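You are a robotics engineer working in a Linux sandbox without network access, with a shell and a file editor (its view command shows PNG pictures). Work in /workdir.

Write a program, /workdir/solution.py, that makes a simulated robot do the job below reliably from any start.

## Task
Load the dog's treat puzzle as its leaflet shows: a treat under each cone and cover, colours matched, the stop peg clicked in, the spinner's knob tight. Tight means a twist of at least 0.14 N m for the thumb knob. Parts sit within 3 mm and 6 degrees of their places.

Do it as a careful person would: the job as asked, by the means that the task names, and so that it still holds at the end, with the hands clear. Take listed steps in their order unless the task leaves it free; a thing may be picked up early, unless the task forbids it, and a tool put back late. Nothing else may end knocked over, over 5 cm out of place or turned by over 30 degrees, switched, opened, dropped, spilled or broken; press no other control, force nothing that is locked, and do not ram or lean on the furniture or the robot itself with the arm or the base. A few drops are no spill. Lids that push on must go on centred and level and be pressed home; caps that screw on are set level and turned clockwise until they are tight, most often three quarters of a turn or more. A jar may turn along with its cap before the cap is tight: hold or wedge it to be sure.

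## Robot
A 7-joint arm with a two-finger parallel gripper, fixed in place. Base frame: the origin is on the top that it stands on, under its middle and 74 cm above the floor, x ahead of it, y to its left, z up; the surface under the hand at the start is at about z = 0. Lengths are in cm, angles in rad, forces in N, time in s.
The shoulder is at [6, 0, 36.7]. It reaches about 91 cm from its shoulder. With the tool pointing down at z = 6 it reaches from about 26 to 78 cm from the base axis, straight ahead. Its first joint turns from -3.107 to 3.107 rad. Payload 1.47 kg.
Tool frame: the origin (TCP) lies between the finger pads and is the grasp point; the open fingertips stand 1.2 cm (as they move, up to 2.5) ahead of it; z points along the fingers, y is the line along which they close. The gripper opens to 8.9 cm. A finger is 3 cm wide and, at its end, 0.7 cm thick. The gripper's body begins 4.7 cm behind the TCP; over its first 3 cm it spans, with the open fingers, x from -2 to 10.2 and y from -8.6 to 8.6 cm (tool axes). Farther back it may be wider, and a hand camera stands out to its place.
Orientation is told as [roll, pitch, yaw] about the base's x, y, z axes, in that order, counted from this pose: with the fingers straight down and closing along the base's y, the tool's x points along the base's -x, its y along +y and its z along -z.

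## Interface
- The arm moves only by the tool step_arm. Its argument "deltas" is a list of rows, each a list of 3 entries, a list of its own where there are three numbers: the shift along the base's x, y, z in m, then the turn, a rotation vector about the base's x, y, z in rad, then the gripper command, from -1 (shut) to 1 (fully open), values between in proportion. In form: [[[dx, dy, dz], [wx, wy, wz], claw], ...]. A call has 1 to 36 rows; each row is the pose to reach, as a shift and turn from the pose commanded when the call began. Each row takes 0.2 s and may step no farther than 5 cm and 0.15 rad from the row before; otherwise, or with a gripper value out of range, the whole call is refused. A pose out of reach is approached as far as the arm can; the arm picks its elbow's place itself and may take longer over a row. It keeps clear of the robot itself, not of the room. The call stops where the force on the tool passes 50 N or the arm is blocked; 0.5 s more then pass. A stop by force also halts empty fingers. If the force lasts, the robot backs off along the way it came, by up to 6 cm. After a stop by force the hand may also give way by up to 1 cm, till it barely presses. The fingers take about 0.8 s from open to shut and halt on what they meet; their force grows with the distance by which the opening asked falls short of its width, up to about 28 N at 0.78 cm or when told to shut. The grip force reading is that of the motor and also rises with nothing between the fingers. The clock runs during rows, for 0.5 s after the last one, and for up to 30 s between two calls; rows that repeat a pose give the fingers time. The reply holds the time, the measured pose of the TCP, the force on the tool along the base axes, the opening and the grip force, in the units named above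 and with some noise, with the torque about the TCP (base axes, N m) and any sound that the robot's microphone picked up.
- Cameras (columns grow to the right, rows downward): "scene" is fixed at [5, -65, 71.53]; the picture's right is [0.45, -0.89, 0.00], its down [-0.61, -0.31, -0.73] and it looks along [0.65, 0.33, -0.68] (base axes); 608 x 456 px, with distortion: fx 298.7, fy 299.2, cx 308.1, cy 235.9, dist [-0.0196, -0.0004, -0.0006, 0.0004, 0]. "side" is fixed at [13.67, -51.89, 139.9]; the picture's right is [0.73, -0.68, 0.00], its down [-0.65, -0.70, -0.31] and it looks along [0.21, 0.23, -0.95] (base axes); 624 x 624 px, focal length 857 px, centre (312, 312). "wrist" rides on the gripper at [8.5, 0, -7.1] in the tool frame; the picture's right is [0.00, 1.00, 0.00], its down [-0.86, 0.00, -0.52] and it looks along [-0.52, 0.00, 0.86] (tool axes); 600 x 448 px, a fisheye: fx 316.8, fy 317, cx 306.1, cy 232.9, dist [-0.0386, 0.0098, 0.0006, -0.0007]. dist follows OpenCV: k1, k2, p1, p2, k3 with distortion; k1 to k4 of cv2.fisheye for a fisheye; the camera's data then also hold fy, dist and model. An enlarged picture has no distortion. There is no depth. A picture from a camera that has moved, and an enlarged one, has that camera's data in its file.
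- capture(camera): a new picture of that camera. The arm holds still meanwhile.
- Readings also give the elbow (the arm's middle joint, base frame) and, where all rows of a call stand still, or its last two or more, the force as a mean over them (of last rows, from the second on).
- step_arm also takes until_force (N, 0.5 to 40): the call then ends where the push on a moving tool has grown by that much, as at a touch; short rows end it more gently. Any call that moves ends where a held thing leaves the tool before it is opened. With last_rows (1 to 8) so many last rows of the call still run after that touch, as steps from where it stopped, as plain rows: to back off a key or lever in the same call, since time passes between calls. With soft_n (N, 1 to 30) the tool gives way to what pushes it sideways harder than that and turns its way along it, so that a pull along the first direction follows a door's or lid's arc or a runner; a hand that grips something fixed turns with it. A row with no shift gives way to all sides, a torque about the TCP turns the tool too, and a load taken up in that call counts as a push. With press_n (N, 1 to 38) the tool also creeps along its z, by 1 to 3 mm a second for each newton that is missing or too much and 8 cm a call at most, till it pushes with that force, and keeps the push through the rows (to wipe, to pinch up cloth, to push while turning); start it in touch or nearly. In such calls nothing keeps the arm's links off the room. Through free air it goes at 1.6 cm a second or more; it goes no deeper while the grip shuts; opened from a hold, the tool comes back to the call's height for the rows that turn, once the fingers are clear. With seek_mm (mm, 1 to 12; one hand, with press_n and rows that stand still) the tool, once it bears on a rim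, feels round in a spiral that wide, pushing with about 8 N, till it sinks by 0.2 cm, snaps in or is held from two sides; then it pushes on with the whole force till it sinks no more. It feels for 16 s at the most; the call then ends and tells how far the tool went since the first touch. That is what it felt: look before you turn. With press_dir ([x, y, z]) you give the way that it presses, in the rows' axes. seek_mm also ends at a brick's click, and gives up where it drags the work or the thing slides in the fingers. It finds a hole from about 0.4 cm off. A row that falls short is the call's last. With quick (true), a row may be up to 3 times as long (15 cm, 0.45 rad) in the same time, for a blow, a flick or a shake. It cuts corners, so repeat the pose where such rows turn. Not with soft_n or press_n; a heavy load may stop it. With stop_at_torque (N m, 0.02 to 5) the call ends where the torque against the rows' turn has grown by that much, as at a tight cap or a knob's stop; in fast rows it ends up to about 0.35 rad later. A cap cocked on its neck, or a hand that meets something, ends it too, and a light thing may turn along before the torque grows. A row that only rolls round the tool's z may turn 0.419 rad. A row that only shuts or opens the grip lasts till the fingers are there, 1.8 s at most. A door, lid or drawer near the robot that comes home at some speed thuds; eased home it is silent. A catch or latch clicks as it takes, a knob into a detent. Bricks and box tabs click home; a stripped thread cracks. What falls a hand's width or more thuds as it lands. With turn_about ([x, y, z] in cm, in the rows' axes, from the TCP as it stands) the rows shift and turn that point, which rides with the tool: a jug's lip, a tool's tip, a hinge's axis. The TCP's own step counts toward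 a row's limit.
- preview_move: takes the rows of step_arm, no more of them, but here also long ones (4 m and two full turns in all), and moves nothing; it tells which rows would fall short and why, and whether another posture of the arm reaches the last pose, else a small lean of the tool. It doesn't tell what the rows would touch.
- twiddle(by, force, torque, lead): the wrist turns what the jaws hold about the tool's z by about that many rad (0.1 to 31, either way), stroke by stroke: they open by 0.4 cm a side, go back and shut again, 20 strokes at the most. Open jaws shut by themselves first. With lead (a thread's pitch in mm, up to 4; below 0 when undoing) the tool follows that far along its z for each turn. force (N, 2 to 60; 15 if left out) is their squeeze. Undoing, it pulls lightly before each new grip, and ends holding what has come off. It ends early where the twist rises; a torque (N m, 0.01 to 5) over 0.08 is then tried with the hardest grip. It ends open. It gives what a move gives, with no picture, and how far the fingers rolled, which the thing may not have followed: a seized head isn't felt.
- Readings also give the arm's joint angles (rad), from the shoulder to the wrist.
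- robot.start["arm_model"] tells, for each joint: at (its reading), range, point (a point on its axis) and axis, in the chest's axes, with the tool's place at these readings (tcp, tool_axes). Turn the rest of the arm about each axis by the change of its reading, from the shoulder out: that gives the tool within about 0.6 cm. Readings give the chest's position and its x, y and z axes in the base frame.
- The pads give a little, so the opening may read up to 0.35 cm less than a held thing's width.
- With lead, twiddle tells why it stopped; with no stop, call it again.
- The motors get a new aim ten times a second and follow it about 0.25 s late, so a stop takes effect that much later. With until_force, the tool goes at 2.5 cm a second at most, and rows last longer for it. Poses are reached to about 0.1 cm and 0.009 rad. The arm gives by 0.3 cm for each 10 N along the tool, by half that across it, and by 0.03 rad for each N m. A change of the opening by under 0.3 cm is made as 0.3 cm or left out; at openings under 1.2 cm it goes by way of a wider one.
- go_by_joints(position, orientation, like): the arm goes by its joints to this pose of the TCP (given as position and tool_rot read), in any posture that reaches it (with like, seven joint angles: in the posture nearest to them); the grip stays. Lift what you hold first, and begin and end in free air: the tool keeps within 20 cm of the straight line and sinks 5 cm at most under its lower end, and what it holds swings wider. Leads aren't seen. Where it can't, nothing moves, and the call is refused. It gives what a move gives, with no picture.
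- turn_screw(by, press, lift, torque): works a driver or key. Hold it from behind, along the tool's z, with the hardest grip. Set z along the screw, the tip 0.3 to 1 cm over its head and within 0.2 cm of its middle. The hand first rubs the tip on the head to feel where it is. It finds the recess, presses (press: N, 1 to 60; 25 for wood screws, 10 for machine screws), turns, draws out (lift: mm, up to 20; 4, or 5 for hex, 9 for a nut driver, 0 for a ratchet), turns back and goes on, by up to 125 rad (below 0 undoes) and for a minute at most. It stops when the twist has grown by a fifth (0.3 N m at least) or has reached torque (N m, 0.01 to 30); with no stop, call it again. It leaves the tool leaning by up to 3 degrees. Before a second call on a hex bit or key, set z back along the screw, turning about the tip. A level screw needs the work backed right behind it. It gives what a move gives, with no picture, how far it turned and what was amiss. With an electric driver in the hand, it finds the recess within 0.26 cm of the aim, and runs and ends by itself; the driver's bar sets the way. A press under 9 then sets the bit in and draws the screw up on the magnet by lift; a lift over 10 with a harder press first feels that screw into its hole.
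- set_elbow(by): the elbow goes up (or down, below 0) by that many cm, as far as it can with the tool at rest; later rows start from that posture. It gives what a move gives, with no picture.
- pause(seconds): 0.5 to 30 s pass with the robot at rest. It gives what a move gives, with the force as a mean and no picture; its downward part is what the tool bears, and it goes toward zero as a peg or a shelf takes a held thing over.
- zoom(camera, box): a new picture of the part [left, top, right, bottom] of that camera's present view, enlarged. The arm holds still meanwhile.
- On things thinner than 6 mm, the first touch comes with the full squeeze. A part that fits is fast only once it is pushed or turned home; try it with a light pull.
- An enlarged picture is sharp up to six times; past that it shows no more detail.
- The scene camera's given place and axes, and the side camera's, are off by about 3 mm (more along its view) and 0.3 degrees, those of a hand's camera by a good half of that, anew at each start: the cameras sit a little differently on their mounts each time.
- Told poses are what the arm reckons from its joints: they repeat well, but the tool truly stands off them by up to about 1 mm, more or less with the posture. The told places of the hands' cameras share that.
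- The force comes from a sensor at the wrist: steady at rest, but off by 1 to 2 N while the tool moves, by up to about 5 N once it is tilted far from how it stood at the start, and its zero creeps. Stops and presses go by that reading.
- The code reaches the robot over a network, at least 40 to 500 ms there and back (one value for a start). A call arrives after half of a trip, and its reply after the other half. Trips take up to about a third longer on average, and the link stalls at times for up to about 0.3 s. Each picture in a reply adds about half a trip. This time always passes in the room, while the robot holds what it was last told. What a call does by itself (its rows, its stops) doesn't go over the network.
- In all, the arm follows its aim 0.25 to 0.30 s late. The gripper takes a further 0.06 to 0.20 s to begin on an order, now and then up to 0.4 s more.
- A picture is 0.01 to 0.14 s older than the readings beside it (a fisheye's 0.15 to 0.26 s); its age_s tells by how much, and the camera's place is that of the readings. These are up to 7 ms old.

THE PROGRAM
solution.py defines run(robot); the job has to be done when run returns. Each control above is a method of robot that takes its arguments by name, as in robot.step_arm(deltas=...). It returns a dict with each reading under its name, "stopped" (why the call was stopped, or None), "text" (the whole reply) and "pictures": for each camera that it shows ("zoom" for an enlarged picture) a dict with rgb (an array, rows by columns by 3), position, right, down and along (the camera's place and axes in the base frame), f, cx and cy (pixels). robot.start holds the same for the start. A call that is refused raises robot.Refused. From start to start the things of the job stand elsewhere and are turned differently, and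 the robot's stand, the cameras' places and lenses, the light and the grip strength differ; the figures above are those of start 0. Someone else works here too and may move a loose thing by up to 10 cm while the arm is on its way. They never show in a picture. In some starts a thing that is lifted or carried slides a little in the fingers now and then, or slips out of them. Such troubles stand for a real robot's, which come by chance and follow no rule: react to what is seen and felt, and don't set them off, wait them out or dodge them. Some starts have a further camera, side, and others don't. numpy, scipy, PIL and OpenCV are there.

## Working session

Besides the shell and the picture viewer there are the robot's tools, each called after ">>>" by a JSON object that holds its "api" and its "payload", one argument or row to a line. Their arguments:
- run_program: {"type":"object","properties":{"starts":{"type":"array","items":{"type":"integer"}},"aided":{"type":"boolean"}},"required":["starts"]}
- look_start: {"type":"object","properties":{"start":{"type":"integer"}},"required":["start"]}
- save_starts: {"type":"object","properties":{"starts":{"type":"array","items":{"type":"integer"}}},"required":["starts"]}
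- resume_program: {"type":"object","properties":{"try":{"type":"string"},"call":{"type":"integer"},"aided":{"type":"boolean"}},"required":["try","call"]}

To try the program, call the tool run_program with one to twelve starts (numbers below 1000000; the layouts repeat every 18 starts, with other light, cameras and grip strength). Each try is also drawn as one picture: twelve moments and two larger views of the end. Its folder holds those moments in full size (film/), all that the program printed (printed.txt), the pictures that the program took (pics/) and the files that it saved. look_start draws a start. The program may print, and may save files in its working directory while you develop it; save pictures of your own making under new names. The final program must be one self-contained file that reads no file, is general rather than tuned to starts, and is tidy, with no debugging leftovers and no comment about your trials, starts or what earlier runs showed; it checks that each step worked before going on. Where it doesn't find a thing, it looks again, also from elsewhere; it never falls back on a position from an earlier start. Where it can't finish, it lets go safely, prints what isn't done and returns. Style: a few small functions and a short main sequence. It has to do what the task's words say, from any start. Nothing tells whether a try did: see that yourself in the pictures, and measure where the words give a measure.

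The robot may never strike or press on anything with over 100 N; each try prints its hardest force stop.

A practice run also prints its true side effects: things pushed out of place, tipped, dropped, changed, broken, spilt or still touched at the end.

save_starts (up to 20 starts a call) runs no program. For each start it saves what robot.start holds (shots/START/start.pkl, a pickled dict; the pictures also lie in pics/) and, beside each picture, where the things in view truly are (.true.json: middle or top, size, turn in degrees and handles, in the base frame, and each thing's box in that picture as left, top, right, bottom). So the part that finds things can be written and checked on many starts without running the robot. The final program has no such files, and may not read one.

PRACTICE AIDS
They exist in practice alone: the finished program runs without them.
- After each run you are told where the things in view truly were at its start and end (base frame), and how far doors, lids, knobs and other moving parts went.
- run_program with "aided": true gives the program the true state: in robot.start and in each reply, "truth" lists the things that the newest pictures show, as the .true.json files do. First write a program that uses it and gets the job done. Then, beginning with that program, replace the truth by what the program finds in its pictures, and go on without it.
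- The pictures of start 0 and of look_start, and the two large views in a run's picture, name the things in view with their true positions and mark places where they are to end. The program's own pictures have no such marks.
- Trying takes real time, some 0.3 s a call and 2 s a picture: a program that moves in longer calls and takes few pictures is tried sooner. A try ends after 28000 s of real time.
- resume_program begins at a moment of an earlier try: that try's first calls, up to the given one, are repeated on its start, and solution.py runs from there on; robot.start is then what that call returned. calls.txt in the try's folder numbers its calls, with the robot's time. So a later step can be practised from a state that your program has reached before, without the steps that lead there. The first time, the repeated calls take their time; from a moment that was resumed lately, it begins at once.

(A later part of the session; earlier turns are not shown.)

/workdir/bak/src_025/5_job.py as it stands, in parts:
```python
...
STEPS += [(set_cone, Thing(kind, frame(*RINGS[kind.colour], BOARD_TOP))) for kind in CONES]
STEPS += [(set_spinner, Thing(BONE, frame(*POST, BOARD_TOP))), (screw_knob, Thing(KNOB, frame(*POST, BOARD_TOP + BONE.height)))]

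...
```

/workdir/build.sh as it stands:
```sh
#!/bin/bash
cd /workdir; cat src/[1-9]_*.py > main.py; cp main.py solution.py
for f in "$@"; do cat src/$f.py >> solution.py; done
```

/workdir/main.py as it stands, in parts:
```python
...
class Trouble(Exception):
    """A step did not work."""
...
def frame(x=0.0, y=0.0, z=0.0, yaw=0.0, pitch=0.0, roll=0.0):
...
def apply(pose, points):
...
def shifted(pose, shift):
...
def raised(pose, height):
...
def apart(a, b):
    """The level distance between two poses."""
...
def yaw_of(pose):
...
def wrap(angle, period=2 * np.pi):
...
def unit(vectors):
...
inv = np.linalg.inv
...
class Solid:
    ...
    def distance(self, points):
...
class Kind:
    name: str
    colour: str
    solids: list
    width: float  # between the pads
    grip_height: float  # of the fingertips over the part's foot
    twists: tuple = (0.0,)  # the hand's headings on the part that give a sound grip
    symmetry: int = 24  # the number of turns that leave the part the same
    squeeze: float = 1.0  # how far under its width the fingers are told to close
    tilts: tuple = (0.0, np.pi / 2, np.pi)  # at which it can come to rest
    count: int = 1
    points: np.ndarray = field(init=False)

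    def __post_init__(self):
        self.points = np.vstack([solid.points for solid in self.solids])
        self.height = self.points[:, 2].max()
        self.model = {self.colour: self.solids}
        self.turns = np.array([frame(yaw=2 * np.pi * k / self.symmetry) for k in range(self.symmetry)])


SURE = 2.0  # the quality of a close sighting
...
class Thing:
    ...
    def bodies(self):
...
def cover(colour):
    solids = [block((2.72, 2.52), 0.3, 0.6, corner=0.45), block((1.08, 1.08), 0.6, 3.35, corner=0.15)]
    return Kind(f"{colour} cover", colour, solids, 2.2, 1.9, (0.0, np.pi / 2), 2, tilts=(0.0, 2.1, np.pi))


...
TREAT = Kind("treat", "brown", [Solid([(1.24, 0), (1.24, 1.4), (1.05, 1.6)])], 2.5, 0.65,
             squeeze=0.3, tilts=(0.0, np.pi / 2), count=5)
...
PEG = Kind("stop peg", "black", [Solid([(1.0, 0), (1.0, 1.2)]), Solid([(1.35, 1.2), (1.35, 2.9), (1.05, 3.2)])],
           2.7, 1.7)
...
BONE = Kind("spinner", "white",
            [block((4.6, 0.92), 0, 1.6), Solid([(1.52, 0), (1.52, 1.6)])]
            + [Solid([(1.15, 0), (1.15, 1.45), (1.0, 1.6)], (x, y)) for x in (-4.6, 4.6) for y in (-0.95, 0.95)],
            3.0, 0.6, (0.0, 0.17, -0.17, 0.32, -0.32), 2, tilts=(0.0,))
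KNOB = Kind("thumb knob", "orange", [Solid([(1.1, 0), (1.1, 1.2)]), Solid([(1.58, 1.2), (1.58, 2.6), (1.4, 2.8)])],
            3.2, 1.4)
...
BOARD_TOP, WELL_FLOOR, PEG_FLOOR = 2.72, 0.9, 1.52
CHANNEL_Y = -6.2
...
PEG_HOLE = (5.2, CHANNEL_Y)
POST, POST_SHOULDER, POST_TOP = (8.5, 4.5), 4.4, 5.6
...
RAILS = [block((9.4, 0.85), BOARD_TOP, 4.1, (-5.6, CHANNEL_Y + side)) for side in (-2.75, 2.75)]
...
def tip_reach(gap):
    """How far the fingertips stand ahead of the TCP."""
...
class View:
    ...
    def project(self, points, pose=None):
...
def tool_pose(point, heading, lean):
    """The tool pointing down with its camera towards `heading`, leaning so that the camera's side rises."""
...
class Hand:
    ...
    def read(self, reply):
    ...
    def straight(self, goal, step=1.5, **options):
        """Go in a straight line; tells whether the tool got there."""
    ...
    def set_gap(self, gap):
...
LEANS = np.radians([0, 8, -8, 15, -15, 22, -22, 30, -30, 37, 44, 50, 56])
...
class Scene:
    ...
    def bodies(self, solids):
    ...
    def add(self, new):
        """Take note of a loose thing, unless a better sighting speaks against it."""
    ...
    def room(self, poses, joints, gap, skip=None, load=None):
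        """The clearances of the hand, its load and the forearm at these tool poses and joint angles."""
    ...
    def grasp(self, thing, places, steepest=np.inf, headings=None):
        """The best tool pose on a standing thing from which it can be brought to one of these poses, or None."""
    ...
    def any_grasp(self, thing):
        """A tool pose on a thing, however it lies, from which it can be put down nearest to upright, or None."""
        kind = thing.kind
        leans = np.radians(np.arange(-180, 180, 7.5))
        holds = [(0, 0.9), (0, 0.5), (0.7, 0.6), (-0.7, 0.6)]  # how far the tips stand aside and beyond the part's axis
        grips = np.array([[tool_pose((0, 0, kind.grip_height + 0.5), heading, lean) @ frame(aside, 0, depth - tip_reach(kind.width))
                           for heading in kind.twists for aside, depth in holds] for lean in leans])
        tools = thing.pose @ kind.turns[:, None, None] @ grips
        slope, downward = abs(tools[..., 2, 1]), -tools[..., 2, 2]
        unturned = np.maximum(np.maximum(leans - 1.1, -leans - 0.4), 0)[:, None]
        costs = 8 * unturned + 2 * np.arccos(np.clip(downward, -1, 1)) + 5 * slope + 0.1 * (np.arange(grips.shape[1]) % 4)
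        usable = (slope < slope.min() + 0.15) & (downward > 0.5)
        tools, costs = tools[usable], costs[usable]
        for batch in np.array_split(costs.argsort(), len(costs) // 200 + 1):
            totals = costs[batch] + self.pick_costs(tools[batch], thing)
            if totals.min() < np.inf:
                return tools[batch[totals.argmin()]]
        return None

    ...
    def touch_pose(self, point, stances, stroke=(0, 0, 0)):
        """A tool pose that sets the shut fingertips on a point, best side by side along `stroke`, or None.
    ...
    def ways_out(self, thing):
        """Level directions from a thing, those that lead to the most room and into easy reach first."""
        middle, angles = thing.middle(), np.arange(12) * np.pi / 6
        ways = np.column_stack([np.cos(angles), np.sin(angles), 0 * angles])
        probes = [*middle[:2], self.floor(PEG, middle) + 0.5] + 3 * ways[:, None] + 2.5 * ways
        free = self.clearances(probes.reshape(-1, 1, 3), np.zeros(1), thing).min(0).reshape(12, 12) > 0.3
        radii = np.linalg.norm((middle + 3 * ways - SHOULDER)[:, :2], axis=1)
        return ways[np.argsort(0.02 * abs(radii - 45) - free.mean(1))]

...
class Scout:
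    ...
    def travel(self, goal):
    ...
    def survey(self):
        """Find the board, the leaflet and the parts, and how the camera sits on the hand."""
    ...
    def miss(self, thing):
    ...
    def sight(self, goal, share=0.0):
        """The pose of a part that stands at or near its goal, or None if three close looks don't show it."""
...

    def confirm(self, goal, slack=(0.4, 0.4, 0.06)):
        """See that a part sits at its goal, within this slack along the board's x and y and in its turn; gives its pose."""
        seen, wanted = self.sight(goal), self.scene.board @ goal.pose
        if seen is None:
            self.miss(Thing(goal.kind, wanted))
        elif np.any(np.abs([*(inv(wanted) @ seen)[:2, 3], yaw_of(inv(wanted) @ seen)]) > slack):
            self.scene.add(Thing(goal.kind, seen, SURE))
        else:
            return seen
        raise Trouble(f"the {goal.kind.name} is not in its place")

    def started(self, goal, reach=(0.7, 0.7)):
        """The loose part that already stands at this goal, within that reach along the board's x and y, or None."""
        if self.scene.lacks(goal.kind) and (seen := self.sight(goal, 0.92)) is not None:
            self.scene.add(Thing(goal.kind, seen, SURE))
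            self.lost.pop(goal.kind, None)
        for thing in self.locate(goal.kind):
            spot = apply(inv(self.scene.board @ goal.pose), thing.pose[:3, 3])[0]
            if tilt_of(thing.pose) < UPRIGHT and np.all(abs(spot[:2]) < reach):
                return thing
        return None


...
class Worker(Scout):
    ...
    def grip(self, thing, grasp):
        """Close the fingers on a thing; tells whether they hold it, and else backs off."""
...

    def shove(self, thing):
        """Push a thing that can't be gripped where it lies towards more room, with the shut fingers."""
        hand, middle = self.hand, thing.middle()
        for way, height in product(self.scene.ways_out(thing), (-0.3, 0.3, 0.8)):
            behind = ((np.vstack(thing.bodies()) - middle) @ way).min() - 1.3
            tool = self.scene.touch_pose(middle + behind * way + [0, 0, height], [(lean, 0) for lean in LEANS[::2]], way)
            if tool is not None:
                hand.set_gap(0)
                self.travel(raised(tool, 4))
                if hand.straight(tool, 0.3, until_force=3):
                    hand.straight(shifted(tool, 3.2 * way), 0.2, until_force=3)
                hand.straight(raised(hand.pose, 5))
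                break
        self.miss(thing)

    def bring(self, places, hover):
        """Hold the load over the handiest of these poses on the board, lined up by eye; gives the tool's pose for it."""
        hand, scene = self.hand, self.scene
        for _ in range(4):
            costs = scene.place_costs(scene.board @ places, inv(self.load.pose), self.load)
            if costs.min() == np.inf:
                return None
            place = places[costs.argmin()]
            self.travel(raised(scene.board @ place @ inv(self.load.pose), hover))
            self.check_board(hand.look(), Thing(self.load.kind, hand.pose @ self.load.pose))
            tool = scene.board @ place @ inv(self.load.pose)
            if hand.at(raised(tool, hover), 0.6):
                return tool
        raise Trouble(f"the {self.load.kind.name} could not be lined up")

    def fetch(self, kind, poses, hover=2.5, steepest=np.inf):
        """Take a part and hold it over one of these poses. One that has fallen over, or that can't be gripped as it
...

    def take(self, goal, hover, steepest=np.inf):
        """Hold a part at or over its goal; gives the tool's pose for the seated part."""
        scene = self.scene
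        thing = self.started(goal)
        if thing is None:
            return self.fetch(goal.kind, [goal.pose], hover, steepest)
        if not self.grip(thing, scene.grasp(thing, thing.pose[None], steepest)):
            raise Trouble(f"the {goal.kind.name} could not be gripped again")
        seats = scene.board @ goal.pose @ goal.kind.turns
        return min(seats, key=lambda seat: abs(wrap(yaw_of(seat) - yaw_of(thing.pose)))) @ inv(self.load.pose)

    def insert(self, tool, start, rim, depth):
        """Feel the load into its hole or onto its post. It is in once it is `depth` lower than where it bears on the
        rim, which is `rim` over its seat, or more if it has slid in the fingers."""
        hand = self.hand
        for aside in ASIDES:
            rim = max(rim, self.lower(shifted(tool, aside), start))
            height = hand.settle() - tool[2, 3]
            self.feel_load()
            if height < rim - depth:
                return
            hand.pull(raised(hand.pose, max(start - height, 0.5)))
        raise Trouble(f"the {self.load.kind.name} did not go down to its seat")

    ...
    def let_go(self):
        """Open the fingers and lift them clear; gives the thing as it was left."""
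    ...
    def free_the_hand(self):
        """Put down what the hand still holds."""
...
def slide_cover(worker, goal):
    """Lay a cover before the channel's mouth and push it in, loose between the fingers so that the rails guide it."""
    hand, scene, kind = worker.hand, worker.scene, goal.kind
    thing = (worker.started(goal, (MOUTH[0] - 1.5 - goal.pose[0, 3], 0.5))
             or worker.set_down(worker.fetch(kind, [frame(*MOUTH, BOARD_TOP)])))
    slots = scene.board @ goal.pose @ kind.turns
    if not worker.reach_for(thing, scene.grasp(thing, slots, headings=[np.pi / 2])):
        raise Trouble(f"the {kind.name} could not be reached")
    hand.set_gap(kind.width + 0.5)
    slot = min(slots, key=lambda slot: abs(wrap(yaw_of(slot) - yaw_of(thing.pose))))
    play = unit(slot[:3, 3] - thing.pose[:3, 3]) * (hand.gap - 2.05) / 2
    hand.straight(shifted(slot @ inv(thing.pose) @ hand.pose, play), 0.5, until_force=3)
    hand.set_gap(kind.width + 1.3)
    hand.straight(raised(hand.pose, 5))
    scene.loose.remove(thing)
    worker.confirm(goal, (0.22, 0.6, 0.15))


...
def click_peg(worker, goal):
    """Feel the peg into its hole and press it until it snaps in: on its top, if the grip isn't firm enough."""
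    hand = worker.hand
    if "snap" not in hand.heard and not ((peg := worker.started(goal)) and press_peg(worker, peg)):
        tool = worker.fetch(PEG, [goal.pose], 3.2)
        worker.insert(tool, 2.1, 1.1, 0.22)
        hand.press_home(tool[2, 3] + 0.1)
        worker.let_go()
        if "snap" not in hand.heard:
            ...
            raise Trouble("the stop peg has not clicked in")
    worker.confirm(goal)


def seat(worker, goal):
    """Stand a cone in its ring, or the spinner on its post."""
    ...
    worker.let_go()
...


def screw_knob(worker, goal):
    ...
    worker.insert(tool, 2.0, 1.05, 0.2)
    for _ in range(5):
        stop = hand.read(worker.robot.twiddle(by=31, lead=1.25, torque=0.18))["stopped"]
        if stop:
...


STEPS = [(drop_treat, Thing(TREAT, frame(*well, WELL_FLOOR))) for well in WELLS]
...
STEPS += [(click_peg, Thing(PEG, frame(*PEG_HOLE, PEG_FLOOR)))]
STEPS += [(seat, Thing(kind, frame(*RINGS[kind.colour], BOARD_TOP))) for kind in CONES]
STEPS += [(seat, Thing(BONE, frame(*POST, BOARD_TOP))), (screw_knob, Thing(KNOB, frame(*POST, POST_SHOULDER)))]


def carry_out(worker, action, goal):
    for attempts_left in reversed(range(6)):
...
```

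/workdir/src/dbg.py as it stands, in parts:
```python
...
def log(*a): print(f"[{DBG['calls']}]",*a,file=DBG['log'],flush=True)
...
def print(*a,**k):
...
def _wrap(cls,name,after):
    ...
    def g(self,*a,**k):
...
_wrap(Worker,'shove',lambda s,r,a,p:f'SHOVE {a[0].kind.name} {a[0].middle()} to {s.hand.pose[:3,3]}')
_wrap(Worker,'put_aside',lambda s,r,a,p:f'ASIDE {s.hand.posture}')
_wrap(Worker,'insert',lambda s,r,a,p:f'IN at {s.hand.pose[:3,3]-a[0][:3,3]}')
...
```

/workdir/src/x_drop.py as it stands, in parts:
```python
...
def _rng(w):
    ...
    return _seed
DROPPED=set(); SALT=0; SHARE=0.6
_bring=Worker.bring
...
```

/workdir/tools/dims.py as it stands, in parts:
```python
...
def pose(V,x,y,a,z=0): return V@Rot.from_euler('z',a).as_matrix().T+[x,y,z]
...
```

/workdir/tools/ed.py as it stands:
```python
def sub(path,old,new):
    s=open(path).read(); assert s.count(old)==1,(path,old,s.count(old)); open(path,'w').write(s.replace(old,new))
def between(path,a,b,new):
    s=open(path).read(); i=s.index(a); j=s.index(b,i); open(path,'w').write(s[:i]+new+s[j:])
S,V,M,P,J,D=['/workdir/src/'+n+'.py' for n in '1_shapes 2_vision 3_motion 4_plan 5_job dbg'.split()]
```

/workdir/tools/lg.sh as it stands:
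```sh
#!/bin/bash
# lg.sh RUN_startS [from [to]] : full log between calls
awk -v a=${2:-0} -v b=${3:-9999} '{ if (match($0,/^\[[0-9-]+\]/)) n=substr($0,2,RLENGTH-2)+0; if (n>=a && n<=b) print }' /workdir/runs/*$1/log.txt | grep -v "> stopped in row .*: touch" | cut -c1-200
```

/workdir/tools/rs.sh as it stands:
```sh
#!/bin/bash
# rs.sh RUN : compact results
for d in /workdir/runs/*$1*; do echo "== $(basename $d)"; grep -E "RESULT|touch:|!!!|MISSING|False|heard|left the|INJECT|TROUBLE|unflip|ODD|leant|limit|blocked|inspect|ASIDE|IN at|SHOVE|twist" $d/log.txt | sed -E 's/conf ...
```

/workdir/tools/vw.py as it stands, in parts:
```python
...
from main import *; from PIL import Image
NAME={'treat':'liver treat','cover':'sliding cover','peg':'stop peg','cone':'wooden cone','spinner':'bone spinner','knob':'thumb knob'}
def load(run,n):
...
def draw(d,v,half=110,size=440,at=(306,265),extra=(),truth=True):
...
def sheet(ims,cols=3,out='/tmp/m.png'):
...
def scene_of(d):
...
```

```bash
cd /workdir; for r in 040 041 042; do tools/rs.sh $r; done
```

```text
== 040_start0
[2] measure: stop peg MISSING (n39 s0.72 e0.092) err [ 0.42 -0.11 -0.68] TILT 34
[4] regroup: unflip for [-0.6 48.66 12.72 1.67 -0.52 0. ] q [-0.81 -0.07 0.17 2.09 0.51 1.35 -2.1 ]
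[6] measure: stop peg MISSING (n38 s0.73 e0.091) err [ 0.41 -0.22 -0.68] TILT 34
[10] measure: stop peg MISSING (n39 s0.74 e0.087) err [ 0.47 -0.23 -0.68] TILT 34
[18] inspect: stop peg at [ 47.81 -24.72] (n270 s0.98 e0.039)(n217 s0.83 e0.059)(n267 s0.98 e0.040) known [ 47.24 -24.52 3.72] q2.0 tilt 30 err [-0.06
[31] put_aside: ASIDE [-0.74 31.84 8.34 -1.15 0.66 0. ]
[34] regroup: unflip for [-0.69 31.26 11.19 0.64 0. 0. ] q [-0.53 -0.18 0.14 2.17 0.03 1.15 -0.66]
[43] > stopped in row 3: the held thing left the tool F [0.2, 1.5, 3.4]
[43] lower TROUBLE the stop peg slipped out of the fingers 
[43] !!! Trying again: the stop peg slipped out of the fingers.
[46] measure: stop peg MISSING (n32 s0.67 e0.097) err [ 0.42 -0.3 -0.68] TILT 36
[49] measure: stop peg MISSING (n36 s0.68 e0.089) err [ 0.51 -0.36 -0.68] TILT 36
[52] measure: stop peg MISSING (n40 s0.74 e0.085) err [ 0.39 -0.32 -0.68] TILT 36
[60] inspect: stop peg at [ 47.81 -24.57] (n212 s0.72 e0.099)(n265 s0.96 e0.040)(n212 s0.71 e0.103) known [ 47.2 -24.38 3.72] q2.0 tilt 31 err [-0.1 0
[65] shove: SHOVE stop peg [ 47.2 -24.38 3.72] to [ 47.17 -22.17 11.97]
[73] inspect: stop peg at [ 47.2 -24.38] (n205 s0.75 e0.094)(n265 s0.96 e0.040)(n203 s0.69 e0.106) known [ 47.17 -24.4 3.66] q2.0 tilt 32 err [-0.13 0
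[78] shove: SHOVE stop peg [ 47.17 -24.4 3.66] to [ 47.17 -22.09 11.9 ]
[86] inspect: stop peg at [ 47.17 -24.4 ] (n224 s0.76 e0.093)(n266 s0.95 e0.039)(n188 s0.65 e0.121) known [ 47.18 -24.39 3.62] q2.0 tilt 33 err [-0.12
[91] shove: SHOVE stop peg [ 47.18 -24.39 3.62] to [ 47.15 -21.97 11.8 ]
[99] inspect: stop peg at [ 47.18 -24.39] (n118 s0.70 e0.113)(n271 s0.97 e0.035)(n205 s0.69 e0.111) known [ 47.2 -24.41 3.66] q2.0 tilt 31 err [-0.1 -
[104] shove: SHOVE stop peg [ 47.2 -24.41 3.66] to [ 47.18 -22.04 11.89]
[112] inspect: stop peg at [ 47.2 -24.41] (n191 s0.67 e0.114)(n267 s0.97 e0.037)(n193 s0.67 e0.107) known [ 47.21 -24.43 3.68] q2.0 tilt 31 err [-0.09
[117] shove: SHOVE stop peg [ 47.21 -24.43 3.68] to [ 47.18 -21.94 11.88]
[125] inspect: stop peg at [ 47.21 -24.43] (n223 s0.75 e0.092)(n264 s0.96 e0.036)(n199 s0.68 e0.108) known [ 47.19 -24.43 3.66] q2.0 tilt 31 err [-0.1
[130] shove: SHOVE stop peg [ 47.19 -24.43 3.66] to [ 47.13 -22.04 11.85]
[139] inspect: stop peg at [ 47.19 -24.43] (n268 s0.96 e0.039)(n214 s0.80 e0.072)(n267 s0.96 e0.039) known [ 47.19 -24.43 3.67] q2.0 tilt 31 err [-0.1
[144] shove: SHOVE stop peg [ 47.19 -24.43 3.67] to [ 47.2 -22.02 11.86]
[152] inspect: stop peg at [ 47.19 -24.43] (n197 s0.68 e0.106)(n270 s0.97 e0.034)(n191 s0.65 e0.115) known [ 47.19 -24.43 3.66] q2.0 tilt 31 err [-0.1
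[157] shove: SHOVE stop peg [ 47.19 -24.43 3.66] to [ 47.19 -22.02 11.87]
[157] !!! Trying again: the stop peg could not be picked up.
[159] measure: stop peg MISSING (n39 s0.83 e0.065) err [ 0.42 -0.34 -0.68] TILT 36
[162] measure: stop peg MISSING (n39 s0.74 e0.090) err [ 0.52 -0.35 -0.68] TILT 36
[165] measure: stop peg MISSING (n40 s0.75 e0.085) err [ 0.39 -0.32 -0.68] TILT 36
[173] inspect: stop peg at [ 47.19 -24.43] (n116 s0.68 e0.121)(n268 s0.97 e0.037)(n199 s0.68 e0.111) known [ 47.19 -24.44 3.66] q2.0 tilt 30 err [-0.1
[178] shove: SHOVE stop peg [ 47.19 -24.44 3.66] to [ 47.2 -22.08 11.92]
[186] inspect: stop peg at [ 47.19 -24.44] (n205 s0.70 e0.106)(n268 s0.97 e0.037)(n198 s0.68 e0.111) known [ 47.19 -24.43 3.66] q2.0 tilt 31 err [-0.1
[191] shove: SHOVE stop peg [ 47.19 -24.43 3.66] to [ 47.19 -22.14 11.87]
[199] inspect: stop peg at [ 47.19 -24.43] (n193 s0.68 e0.108)(n265 s0.96 e0.040)(n197 s0.67 e0.115) known [ 47.2 -24.42 3.67] q2.0 tilt 32 err [-0.1 
[204] shove: SHOVE stop peg [ 47.2 -24.42 3.67] to [ 47.14 -22.06 11.84]
[212] inspect: stop peg at [ 47.2 -24.42] (n103 s0.59 e0.131)(n264 s0.96 e0.039)(n192 s0.66 e0.108) known [ 47.19 -24.44 3.68] q2.0 tilt 32 err [-0.11
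[217] shove: SHOVE stop peg [ 47.19 -24.44 3.68] to [ 47.23 -22.1 11.93]
[226] inspect: stop peg at [ 47.19 -24.44] (n201 s0.70 e0.105)(n270 s0.97 e0.040)(n191 s0.66 e0.112) known [ 47.19 -24.43 3.66] q2.0 tilt 31 err [-0.1
[231] shove: SHOVE stop peg [ 47.19 -24.43 3.66] to [ 47.18 -22.19 11.8 ]
[240] inspect: stop peg at [ 47.19 -24.43] (n267 s0.97 e0.036)(n220 s0.83 e0.064)(n266 s0.97 e0.037) known [ 47.19 -24.45 3.68] q2.0 tilt 30 err [-0.1
[245] shove: SHOVE stop peg [ 47.19 -24.45 3.68] to [ 47.22 -22.13 11.85]
[253] inspect: stop peg at [ 47.19 -24.45] (n198 s0.67 e0.108)(n267 s0.97 e0.038)(n198 s0.68 e0.115) known [ 47.22 -24.39 3.66] q2.0 tilt 31 err [-0.0
[258] shove: SHOVE stop peg [ 47.22 -24.39 3.66] to [ 47.27 -22.06 11.86]
[267] inspect: stop peg at [ 47.22 -24.39] (n91 s0.64 e0.126)(n257 s0.93 e0.045)(n196 s0.68 e0.111) known [ 47.22 -24.46 3.75] q2.0 tilt 29 err [-0.08
[272] shove: SHOVE stop peg [ 47.22 -24.46 3.75] to [ 47.25 -22.24 11.96]
[272] !!! Trying again: the stop peg could not be picked up.
[274] measure: stop peg MISSING (n36 s0.78 e0.085) err [ 0.44 -0.22 -0.68] TILT 36
[276] measure: stop peg MISSING (n41 s0.82 e0.086) err [ 0.46 -0.23 -0.68] TILT 36
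[279] measure: stop peg MISSING (n38 s0.72 e0.088) err [ 0.38 -0.22 -0.68] TILT 36
[287] inspect: stop peg at [ 47.22 -24.46] (n109 s0.66 e0.123)(n267 s0.98 e0.037)(n198 s0.67 e0.114) known [ 47.18 -24.43 3.64] q2.0 tilt 30 err [-0.1
[292] shove: SHOVE stop peg [ 47.18 -24.43 3.64] to [ 47.16 -22.01 11.85]
[301] inspect: stop peg at [ 47.18 -24.43] (n169 s0.60 e0.108)(n217 s0.82 e0.067)(n266 s0.96 e0.036) known [ 47.18 -24.44 3.66] q2.0 tilt 33 err [-0.1
[306] shove: SHOVE stop peg [ 47.18 -24.44 3.66] to [ 47.19 -22.01 11.86]
[314] inspect: stop peg at [ 47.18 -24.44] (n176 s0.64 e0.103)(n212 s0.79 e0.070)(n267 s0.96 e0.037) known [ 47.18 -24.45 3.68] q2.0 tilt 31 err [-0.1
[319] shove: SHOVE stop peg [ 47.18 -24.45 3.68] to [ 47.18 -22.07 11.85]
[327] inspect: stop peg at [ 47.18 -24.45] (n106 s0.67 e0.124)(n262 s0.95 e0.040)(n203 s0.69 e0.109) known [ 47.18 -24.44 3.65] q2.0 tilt 32 err [-0.1
== 041_start0
[2] measure: blue cone MISSING (n74 s0.54 e0.148)(n4 s0.13 e0.259) err [-2.33 0.3 -6.98] TILT 6
[4] measure: blue cone MISSING (n69 s0.47 e0.167)(n6 s0.22 e0.239) err [-0.28 -2.57 -6.88] TILT 6
[7] measure: blue cone MISSING (n49 s0.33 e0.204)(n17 s0.31 e0.212) err [ 0.43 2.35 -6.88] TILT 6
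[16] inspect: blue cone at [ 51.66 -10.09] (n34 s0.20 e0.246)(n90 s0.34 e0.203)(n38 s0.23 e0.229) known [ 53.27 -10.82 4.55] q2.0 tilt 96 err [-0.13 -
[28] put_aside: ASIDE [-0.76 64.52 9.8 1.23 -1.05 -0. ]
[36] > stopped in row 14: the held thing left the tool F [0.3, 0.5, -0.3]
[36] !!! Trying again: the blue cone slipped out of the fingers.
[38] measure: blue cone MISSING (n101 s0.78 e0.079)(n0 s0.00 e0.300) err [ 3.8 2.19 -0.58] TILT 23
[40] measure: blue cone MISSING (n100 s0.71 e0.106)(n0 s0.00 e0.300) err [ 3.81 2.15 -0.58] TILT 23
[43] measure: blue cone MISSING (n77 s0.60 e0.133)(n0 s0.00 e0.300) err [ 3.86 2.26 -0.58] TILT 23
[51] inspect: blue cone at [ 53.27 -14.2 ] (n1 s0.00 e0.299)(n1 s0.01 e0.298)(n0 s0.00 e0.300) known [ 54.18 -19.52 5.92] q2.0 tilt 24 err [-0.12 -0.0
[64] put_aside: ASIDE [ 0.61 31.89 10.17 0.58 0.39 0. ]
[80] insert: IN at [-0.03 -0.01 -0.04]
[84] seen [ 0.01 -0.01] blue cone [-0.09 0.01 -0.02]
== 042_start1
[0] > stopped in row 1: the held thing left the tool F [0.7, -0.1, 0.9]
[2] measure: red cone MISSING (n107 s0.84 e0.071)(n23 s1.00 e0.029) err [-0.23 0.35 -0.28] TILT 14
[4] measure: red cone MISSING (n106 s0.81 e0.078)(n29 s0.66 e0.113) err [-0.26 0.36 -0.28] TILT 14
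[7] measure: red cone MISSING (n108 s0.78 e0.076)(n36 s0.86 e0.060) err [-0.15 0.34 -0.28] TILT 14
[16] inspect: red cone at [ 29.56 -31.83] (n46 s0.87 e0.059)(n53 s0.53 e0.157)(n53 s0.46 e0.178) known [ 29.75 -32.05 5.59] q2.0 tilt 14 err [-0.05 0.
[28] put_aside: ASIDE [-1.62 61.49 10.15 -0. -0.27 -0. ]
[42] insert: IN at [ 0.02 0.05 -0.04]
[46] seen [-0. 0.02] red cone [-0.1 -0.16 -0.02]
```

```bash
cd /workdir; cat > /tmp/b.py <<'E'
import sys; sys.path[:0]=['tools']
from vw import *
ims=[]
for run,n in (('41.0',2),('41.0',12),('41.0',19),('41.0',38),('41.0',84),('40.0',52)):
    fs=sorted(glob.glob(f'runs/0{run[:2]}_start0/v*.pkl')); n=min((int(f[-7:-4]) for f in fs),key=lambda x:abs(x-n))
    d,v=load(run,n); at=v.project(apply(d['board'],[-4,3,4] if run[1]=='1' else [5,-6.2,4]))[0]
    im=draw(d,v,150 if run[1]=='1' else 70,360,at,truth=False); cv2.putText(im,f'{run}/{n}',(5,20),0,.6,(255,255,0),2); ims.append(im)
    print(n,[(t['centre'],t['tilt']) for t in d['truth'] if t['name']=='wooden cone'])
sheet(ims,3)
E
OMP_NUM_THREADS=1 python3 /tmp/b.py
```

```text
2 [([37.1, 11.0, 2.6], 0), ([53.9, -10.4, 12.3], 6), ([47.8, -12.2, 6.0], 24)]
11 [([37.1, 11.0, 2.6], 0), ([53.4, -10.8, 4.6], 94), ([47.8, -12.3, 5.9], 23)]
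19 [([37.1, 11.0, 2.6], 0), ([53.4, -10.8, 4.6], 94), ([47.8, -12.3, 5.9], 23)]
38 [([37.1, 11.0, 2.6], 0), ([54.3, -19.5, 5.9], 24), ([47.8, -12.3, 5.9], 23)]
84 [([37.1, 11.0, 2.6], 0), ([51.7, -10.0, 5.3], 0), ([47.8, -12.5, 5.9], 20)]
52 [([37.1, 11.0, 2.6], 0), ([32.3, 17.6, 2.6], 0), ([40.8, 4.8, 2.6], 0)]
```

View /tmp/m.png

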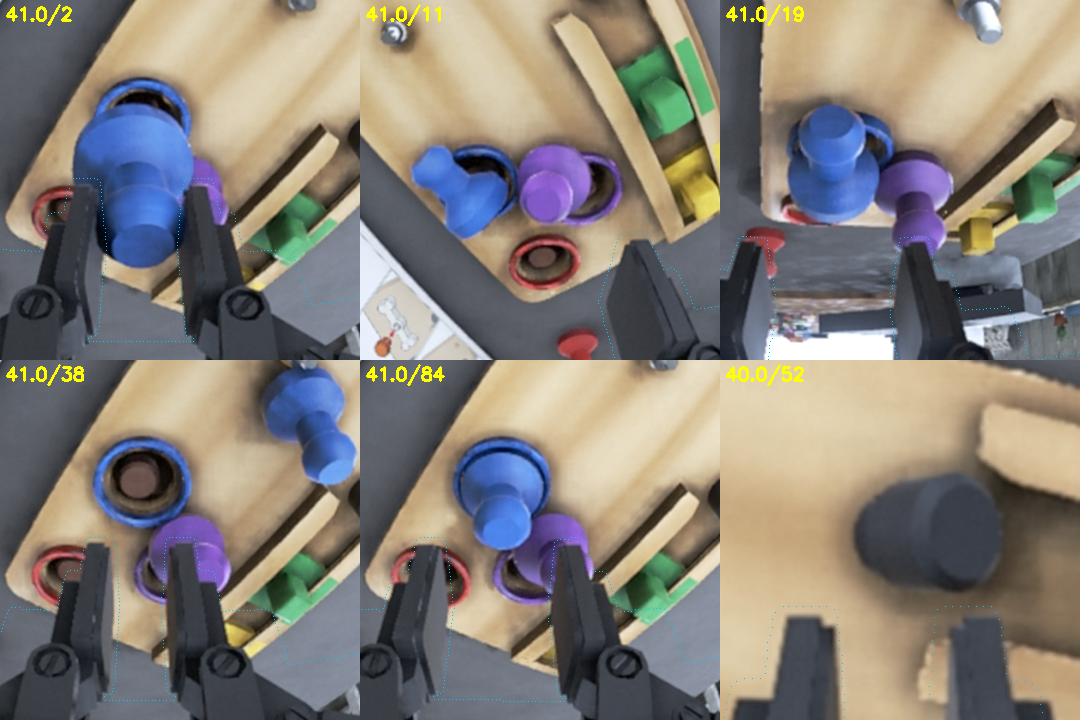

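```bash
cd /workdir; sed -n 370,380p runs/034_start0/calls.txt | cut -c1-160; head -5 runs/041_start0/q.txt; tools/lg.sh 041_start0 0 3; grep -E "^37[2-9] " runs/034_start0/q.txt
```

```text
370 848.8 s step_arm
371 853.8 s step_arm
372 854.1 s capture
373 855.5 s step_arm
374 856.6 s step_arm
375 858.5 s step_arm
376 860.3 s step_arm
377 861.7 s step_arm
378 863.4 s step_arm
379 863.6 s capture
380 867.9 s step_arm
0 863.6 -0.21 46.0 9.17 -0.07 0.02 0.0 0.236 0.466 -0.421 2.251 0.401 0.511 -0.223 23.43 2.0 60.7
1 865.5 -0.22 48.54 15.4 0.0 0.0 -0.0 0.267 0.363 -0.489 2.169 0.271 0.668 -0.194 20.9 1.5 62.37
3 870.3 -0.18 46.67 15.33 1.56 0.0 0.0 0.03 0.279 -0.204 2.253 0.093 0.618 -1.623 19.0 -0.7 63.49
5 876.3 -0.24 46.73 15.35 -0.98 0.0 0.0 0.422 0.351 -0.668 2.241 0.365 0.651 0.712 20.0 2.72 62.79
6 878.5 -0.26 46.67 15.29 -1.56 0.0 -0.0 0.51 0.386 -0.77 2.232 0.433 0.675 1.251 20.5 3.91 62.39
[2] check_board: True (n203 s0.82 e0.072) err [-0.17 -0.03] 0.1
[2] measure: blue cone MISSING (n74 s0.54 e0.148)(n4 s0.13 e0.259) err [-2.33  0.3  -6.98] TILT 6
373 855.5 -0.21 46.75 10.24 -0.07 -0.0 -0.0 0.278 0.454 -0.461 2.241 0.396 0.52 -0.215 23.0 2.4 61.0
374 856.6 -0.21 46.75 10.26 -0.07 -0.0 -0.0 0.278 0.452 -0.463 2.241 0.396 0.522 -0.215 23.0 2.4 61.0
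375 858.5 -0.21 46.85 10.66 -0.07 -0.01 -0.0 0.279 0.443 -0.469 2.243 0.389 0.525 -0.213 22.8 2.4 61.2
376 860.3 -0.22 46.86 10.56 -0.06 -0.0 0.0 0.265 0.449 -0.464 2.236 0.396 0.532 -0.227 22.99 2.2 61.09
377 861.7 -0.22 46.98 10.69 -0.06 -0.0 0.0 0.262 0.445 -0.464 2.236 0.393 0.532 -0.227 22.89 2.11 61.09
378 863.4 -0.22 48.45 15.14 0.0 0.01 0.0 0.284 0.374 -0.508 2.169 0.295 0.667 -0.213 21.09 1.71 62.3
```

```bash
cd /workdir; cat > /tmp/e.py <<'E'
from ed import *
sub(S,'''    count: int = 1
''','''    count: int = 1
    slack: tuple = (0.4, 0.4, 0.06)  # by which it may seem off its place: along the board's x and y, and in its turn
''')
sub(S,"2, tilts=(0.0, 2.1, np.pi))","2, tilts=(0.0, 2.1, np.pi),\n                slack=(0.22, 0.6, 0.15))")
between(P,'''        holds = [(0, 0.9)''','''        tools = thing.pose @ kind.turns[:, None, None]''','''        holds = list(product(kind.twists, HOLDS))
        grips = np.array([[tool_pose((0, 0, kind.grip_height + up), heading, lean) @ frame(aside, 0, depth - tip_reach(kind.width))
                           for heading, (up, aside, depth) in holds] for lean in leans])
''')
sub(P,"0.1 * (np.arange(grips.shape[1]) % 4)","[0.3 * HOLDS.index(hold) for _, hold in holds]")
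sub(P,'''RESTS = ''','''HOLDS = [(0.5, 0, 0.9), (0.5, 0, 0.5), (0.5, 0.7, 0.6), (0.5, -0.7, 0.6),  # on a fallen part: how far up its axis,
         (1.0, 0, 0.6), (1.0, 0, 0.3)]  # and how far the fingertips stand aside and beyond that point
RESTS = ''')
sub(P,"return ways[np.argsort(0.02 * abs(radii - 45) - free.mean(1))]","return ways[np.argsort(0.02 * abs(radii - 45) - free.mean(1) + np.random.uniform(0, 0.35, 12))]")
sub(P,'''into easy reach first."""''','''into easy reach first; with some
        chance in it, so that a way that failed isn't kept to."""''')
between(J,'    def shove(self, thing):','    def bring(','''    def poke(self, point, stroke):
        """Set the shut fingertips at a point and push along a level stroke; tells whether there was room for that."""
        hand, tool = self.hand, self.scene.touch_pose(point, [(lean, 0) for lean in LEANS[::2]], unit(stroke))
        if tool is not None:
            hand.set_gap(0)
            self.travel(raised(tool, 4))
            if hand.straight(tool, 0.3, until_force=3):
                hand.straight(shifted(tool, stroke), 0.15, until_force=3)
            hand.straight(raised(hand.pose, 5))
        return tool is not None

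    def shove(self, thing):
        """Push a thing that can't be gripped where it lies towards more room."""
        middle = thing.middle()
        for way, height in product(self.scene.ways_out(thing), (-0.3, 0.3, 0.8)):
            behind = ((np.vstack(thing.bodies()) - middle) @ way).min() - 1.3
            if self.poke(middle + behind * way + [0, 0, height], 3.2 * way):
                break
        self.miss(thing)

''')
between(J,'    def take(self, goal','    def insert(','')
between(J,'    def confirm(self, goal','    def started(','''    def confirm(self, goal, slack=None):
        """See that a part sits at its goal; gives its pose."""
        seen, wanted = self.sight(goal), self.scene.board @ goal.pose
        if seen is None:
            self.miss(Thing(goal.kind, wanted))
        elif np.any(np.abs([*(inv(wanted) @ seen)[:2, 3], yaw_of(inv(wanted) @ seen)]) > (slack or goal.kind.slack)):
            self.scene.add(Thing(goal.kind, seen, SURE))
        else:
            return seen
        raise Trouble(f"the {goal.kind.name} is not in its place")

    def review(self):
        """Look again at the fitted parts that lie open, and strike out any that has been disturbed."""
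        fitted = self.scene.fitted
        for goal in list(fitted):
            if goal.kind is not TREAT or sum(apart(goal.pose, other.pose) < 1 for other in fitted) == 1:
                fitted.remove(goal)
                with suppress(Trouble):
                    self.confirm(goal)
                    fitted.append(goal)

''')
sub(J,"    worker.confirm(goal, (0.22, 0.6, 0.15))","    worker.confirm(goal)")
between(J,'def seat(worker, goal):','    for _ in range(5):\n        stop','''def seat_cone(worker, goal):
    """Stand a cone in its ring."""
    if fallen_in := worker.started(goal, 0.4):
        worker.scene.loose.remove(fallen_in)
    else:
        worker.insert(worker.fetch(goal.kind, [goal.pose], 2.8), 1.7, 0.75, 0.4)
        worker.let_go()
    worker.confirm(goal)


def set_spinner(worker, goal):
    """Put the spinner on its post; if it is there already, push it round by an end until it lies along the board."""
    if spinner := worker.started(goal, 0.4):
        turn = np.clip(wrap(yaw_of(worker.scene.board) - yaw_of(spinner.pose), np.pi), -0.5, 0.5)
        for end in (1, -1):
            way = np.sign(turn) * end * spinner.pose[:3, 1]
            if worker.poke(apply(spinner.pose, [4.6 * end, 0, 0.9])[0] - 3.3 * way, (0.5 + 4.6 * np.sin(abs(turn))) * way):
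                break
        worker.scene.loose.remove(spinner)
    else:
        worker.insert(worker.fetch(BONE, [goal.pose], 4.5), 3.4, 1.6, 0.8)
        worker.let_go()
    worker.confirm(goal)


def screw_knob(worker, goal):
    """Set the knob on the thread and turn it until the twist asked for is reached."""
    hand, scene = worker.hand, worker.scene
    if not (knob := worker.started(goal)):
        tool = worker.fetch(KNOB, [goal.pose], 3.2, steepest=0)
    elif worker.grip(knob, scene.grasp(knob, knob.pose[None], steepest=0)):
        tool = shifted(hand.pose, (scene.board @ goal.pose - knob.pose)[:3, 3])
    else:
        raise Trouble("the thumb knob could not be gripped again")
    worker.insert(tool, 2.0, 1.05, 0.2)
''')
sub(J,'''STEPS += [(seat, Thing(kind,''','''STEPS += [(seat_cone, Thing(kind,''')
sub(J,'''[(seat, Thing(BONE''','''[(set_spinner, Thing(BONE''')
s=open(J).read(); i=s.index('def carry_out(')
open(J,'w').write(s[:i]+'''def steps_left(worker):
    return [(action, goal) for action, goal in STEPS if goal not in worker.scene.fitted]


def carry_out(worker, action, goal):
    """Do a step in up to six attempts; tells whether the first one did it."""
    for attempt in range(6):
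        try:
            worker.free_the_hand()
            action(worker, goal)
            worker.scene.fitted.append(goal)
            return attempt == 0
        except (Trouble, worker.robot.Refused) as trouble:
            print(f"Attempt {attempt + 1} failed: {trouble}.")
    raise Trouble(f"the {goal.kind.name} could not be put in its place")


def run(robot):
    worker = Worker(robot)
    try:
        worker.survey()
        for _ in range(len(STEPS) + 8):
            if (steps := steps_left(worker)) and (not carry_out(worker, *steps[0]) or len(steps) == 1):
                worker.review()
    except (Trouble, robot.Refused) as trouble:
        print(f"Stopped: {trouble}.")
        with suppress(Trouble, robot.Refused):
            worker.free_the_hand()
    worker.hand.straight(raised(worker.hand.pose, 8))
    if steps := steps_left(worker):
        print(f"Not in place: {', '.join(goal.kind.name for _, goal in steps)}.")
''')
sub(D,"_wrap(Worker,'put_aside'","_wrap(Worker,'review',lambda s,r,a,p:f'REVIEW left {[g.kind.name for _,g in steps_left(s)][:3]}')\n_wrap(Worker,'poke',lambda s,r,a,p:r and f'POKE from {a[0]} by {a[1]} ended {s.hand.pose[:2,3]-a[0][:2]}')\n_wrap(Worker,'put_aside'")
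sub('/workdir/tools/rs.sh',"|ASIDE|","|ASIDE|REVIEW|POKE|")
E
PYTHONPATH=tools python3 /tmp/e.py && ./build.sh dbg; cat > /tmp/a.py <<'E'
import sys,time; sys.path[:0]=['tools']
from vw import *
d,v=load('40.0',52); s=scene_of(d); s.loose=[t for t in s.loose if t.kind is not PEG]; t0=time.time()
for tilt,off,z in ((31,.62,3.68),(36,.65,3.72),(74,.45,3.68),(90,1.9,4.07),(90,-1.9,4.07)):
    out=''
    for az in np.radians(np.arange(0,360,20)):
        th=Thing(PEG,s.board@frame(*PEG_HOLE,z,az)@frame(off)@frame(pitch=np.radians(tilt))@frame(z=-1.6))
        pen=min(r.distance(apply(inv(s.board)@th.pose,PEG.points)).min() for r in RAILS)
        s.loose.append(th); g=s.any_grasp(th); s.loose.pop()
        out+=' x' if pen<-.25 else ' -' if g is None else f' {(inv(th.pose)@g@frame(z=2.49))[2,3]:.1f}'
    print(tilt,off,out,f'{time.time()-t0:.0f}')
E
OMP_NUM_THREADS=1 python3 /tmp/a.py
```

```text
31 0.62  1.4 2.0 2.4 2.4 2.4 1.3 1.7 2.1 2.4 2.4 2.4 2.1 1.7 1.4 1.4 2.4 2.4 2.0 11
36 0.65  1.5 2.2 1.7 2.5 2.5 1.3 1.6 2.1 2.5 2.5 2.5 2.1 1.6 1.4 2.5 2.5 1.7 2.2 23
74 0.45  1.9 2.6 2.5 - - 1.3 1.3 - - - - - 1.3 1.3 - - 2.5 2.6 34
90 1.9  1.9 1.9 1.9 2.6 - x x x x - x x x x - 2.5 1.9 1.9 46
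90 -1.9  2.5 - x x 2.6 2.5 - 2.8 2.1 2.1 1.4 2.8 - 2.5 2.6 x x - 57
```

```bash
cd /workdir
sed -i 's/SALT=0; SHARE=0.6/SALT=1; SHARE=0.45/' src/x_drop.py; cat >> src/x_drop.py <<'E'
_review=Worker.review
def _rv(self):
    if len(self.scene.fitted)==len(STEPS) and 'end' not in DROPPED:
        DROPPED.add('end'); rng=_rng(self); B=self.scene.board; e=rng.choice([-1,1]); sg=rng.choice([-1,1]); log('INJECT knock')
        way=sg*B[:3,1]; self.poke(apply(B@frame(*POST,BOARD_TOP),[4.6*e,0,.9])[0]-3.3*way,rng.uniform(1.1,3.5)*way)
        if rng.random()<.5: self.poke(apply(B,[-3.5-2.3,CHANNEL_Y,5.0])[0],rng.uniform(1,2)*B[:3,0])
    _review(self)
Worker.review=_rv
E
./build.sh dbg x_drop; cp -r src bak/src_043
```

```text
(no output)
```

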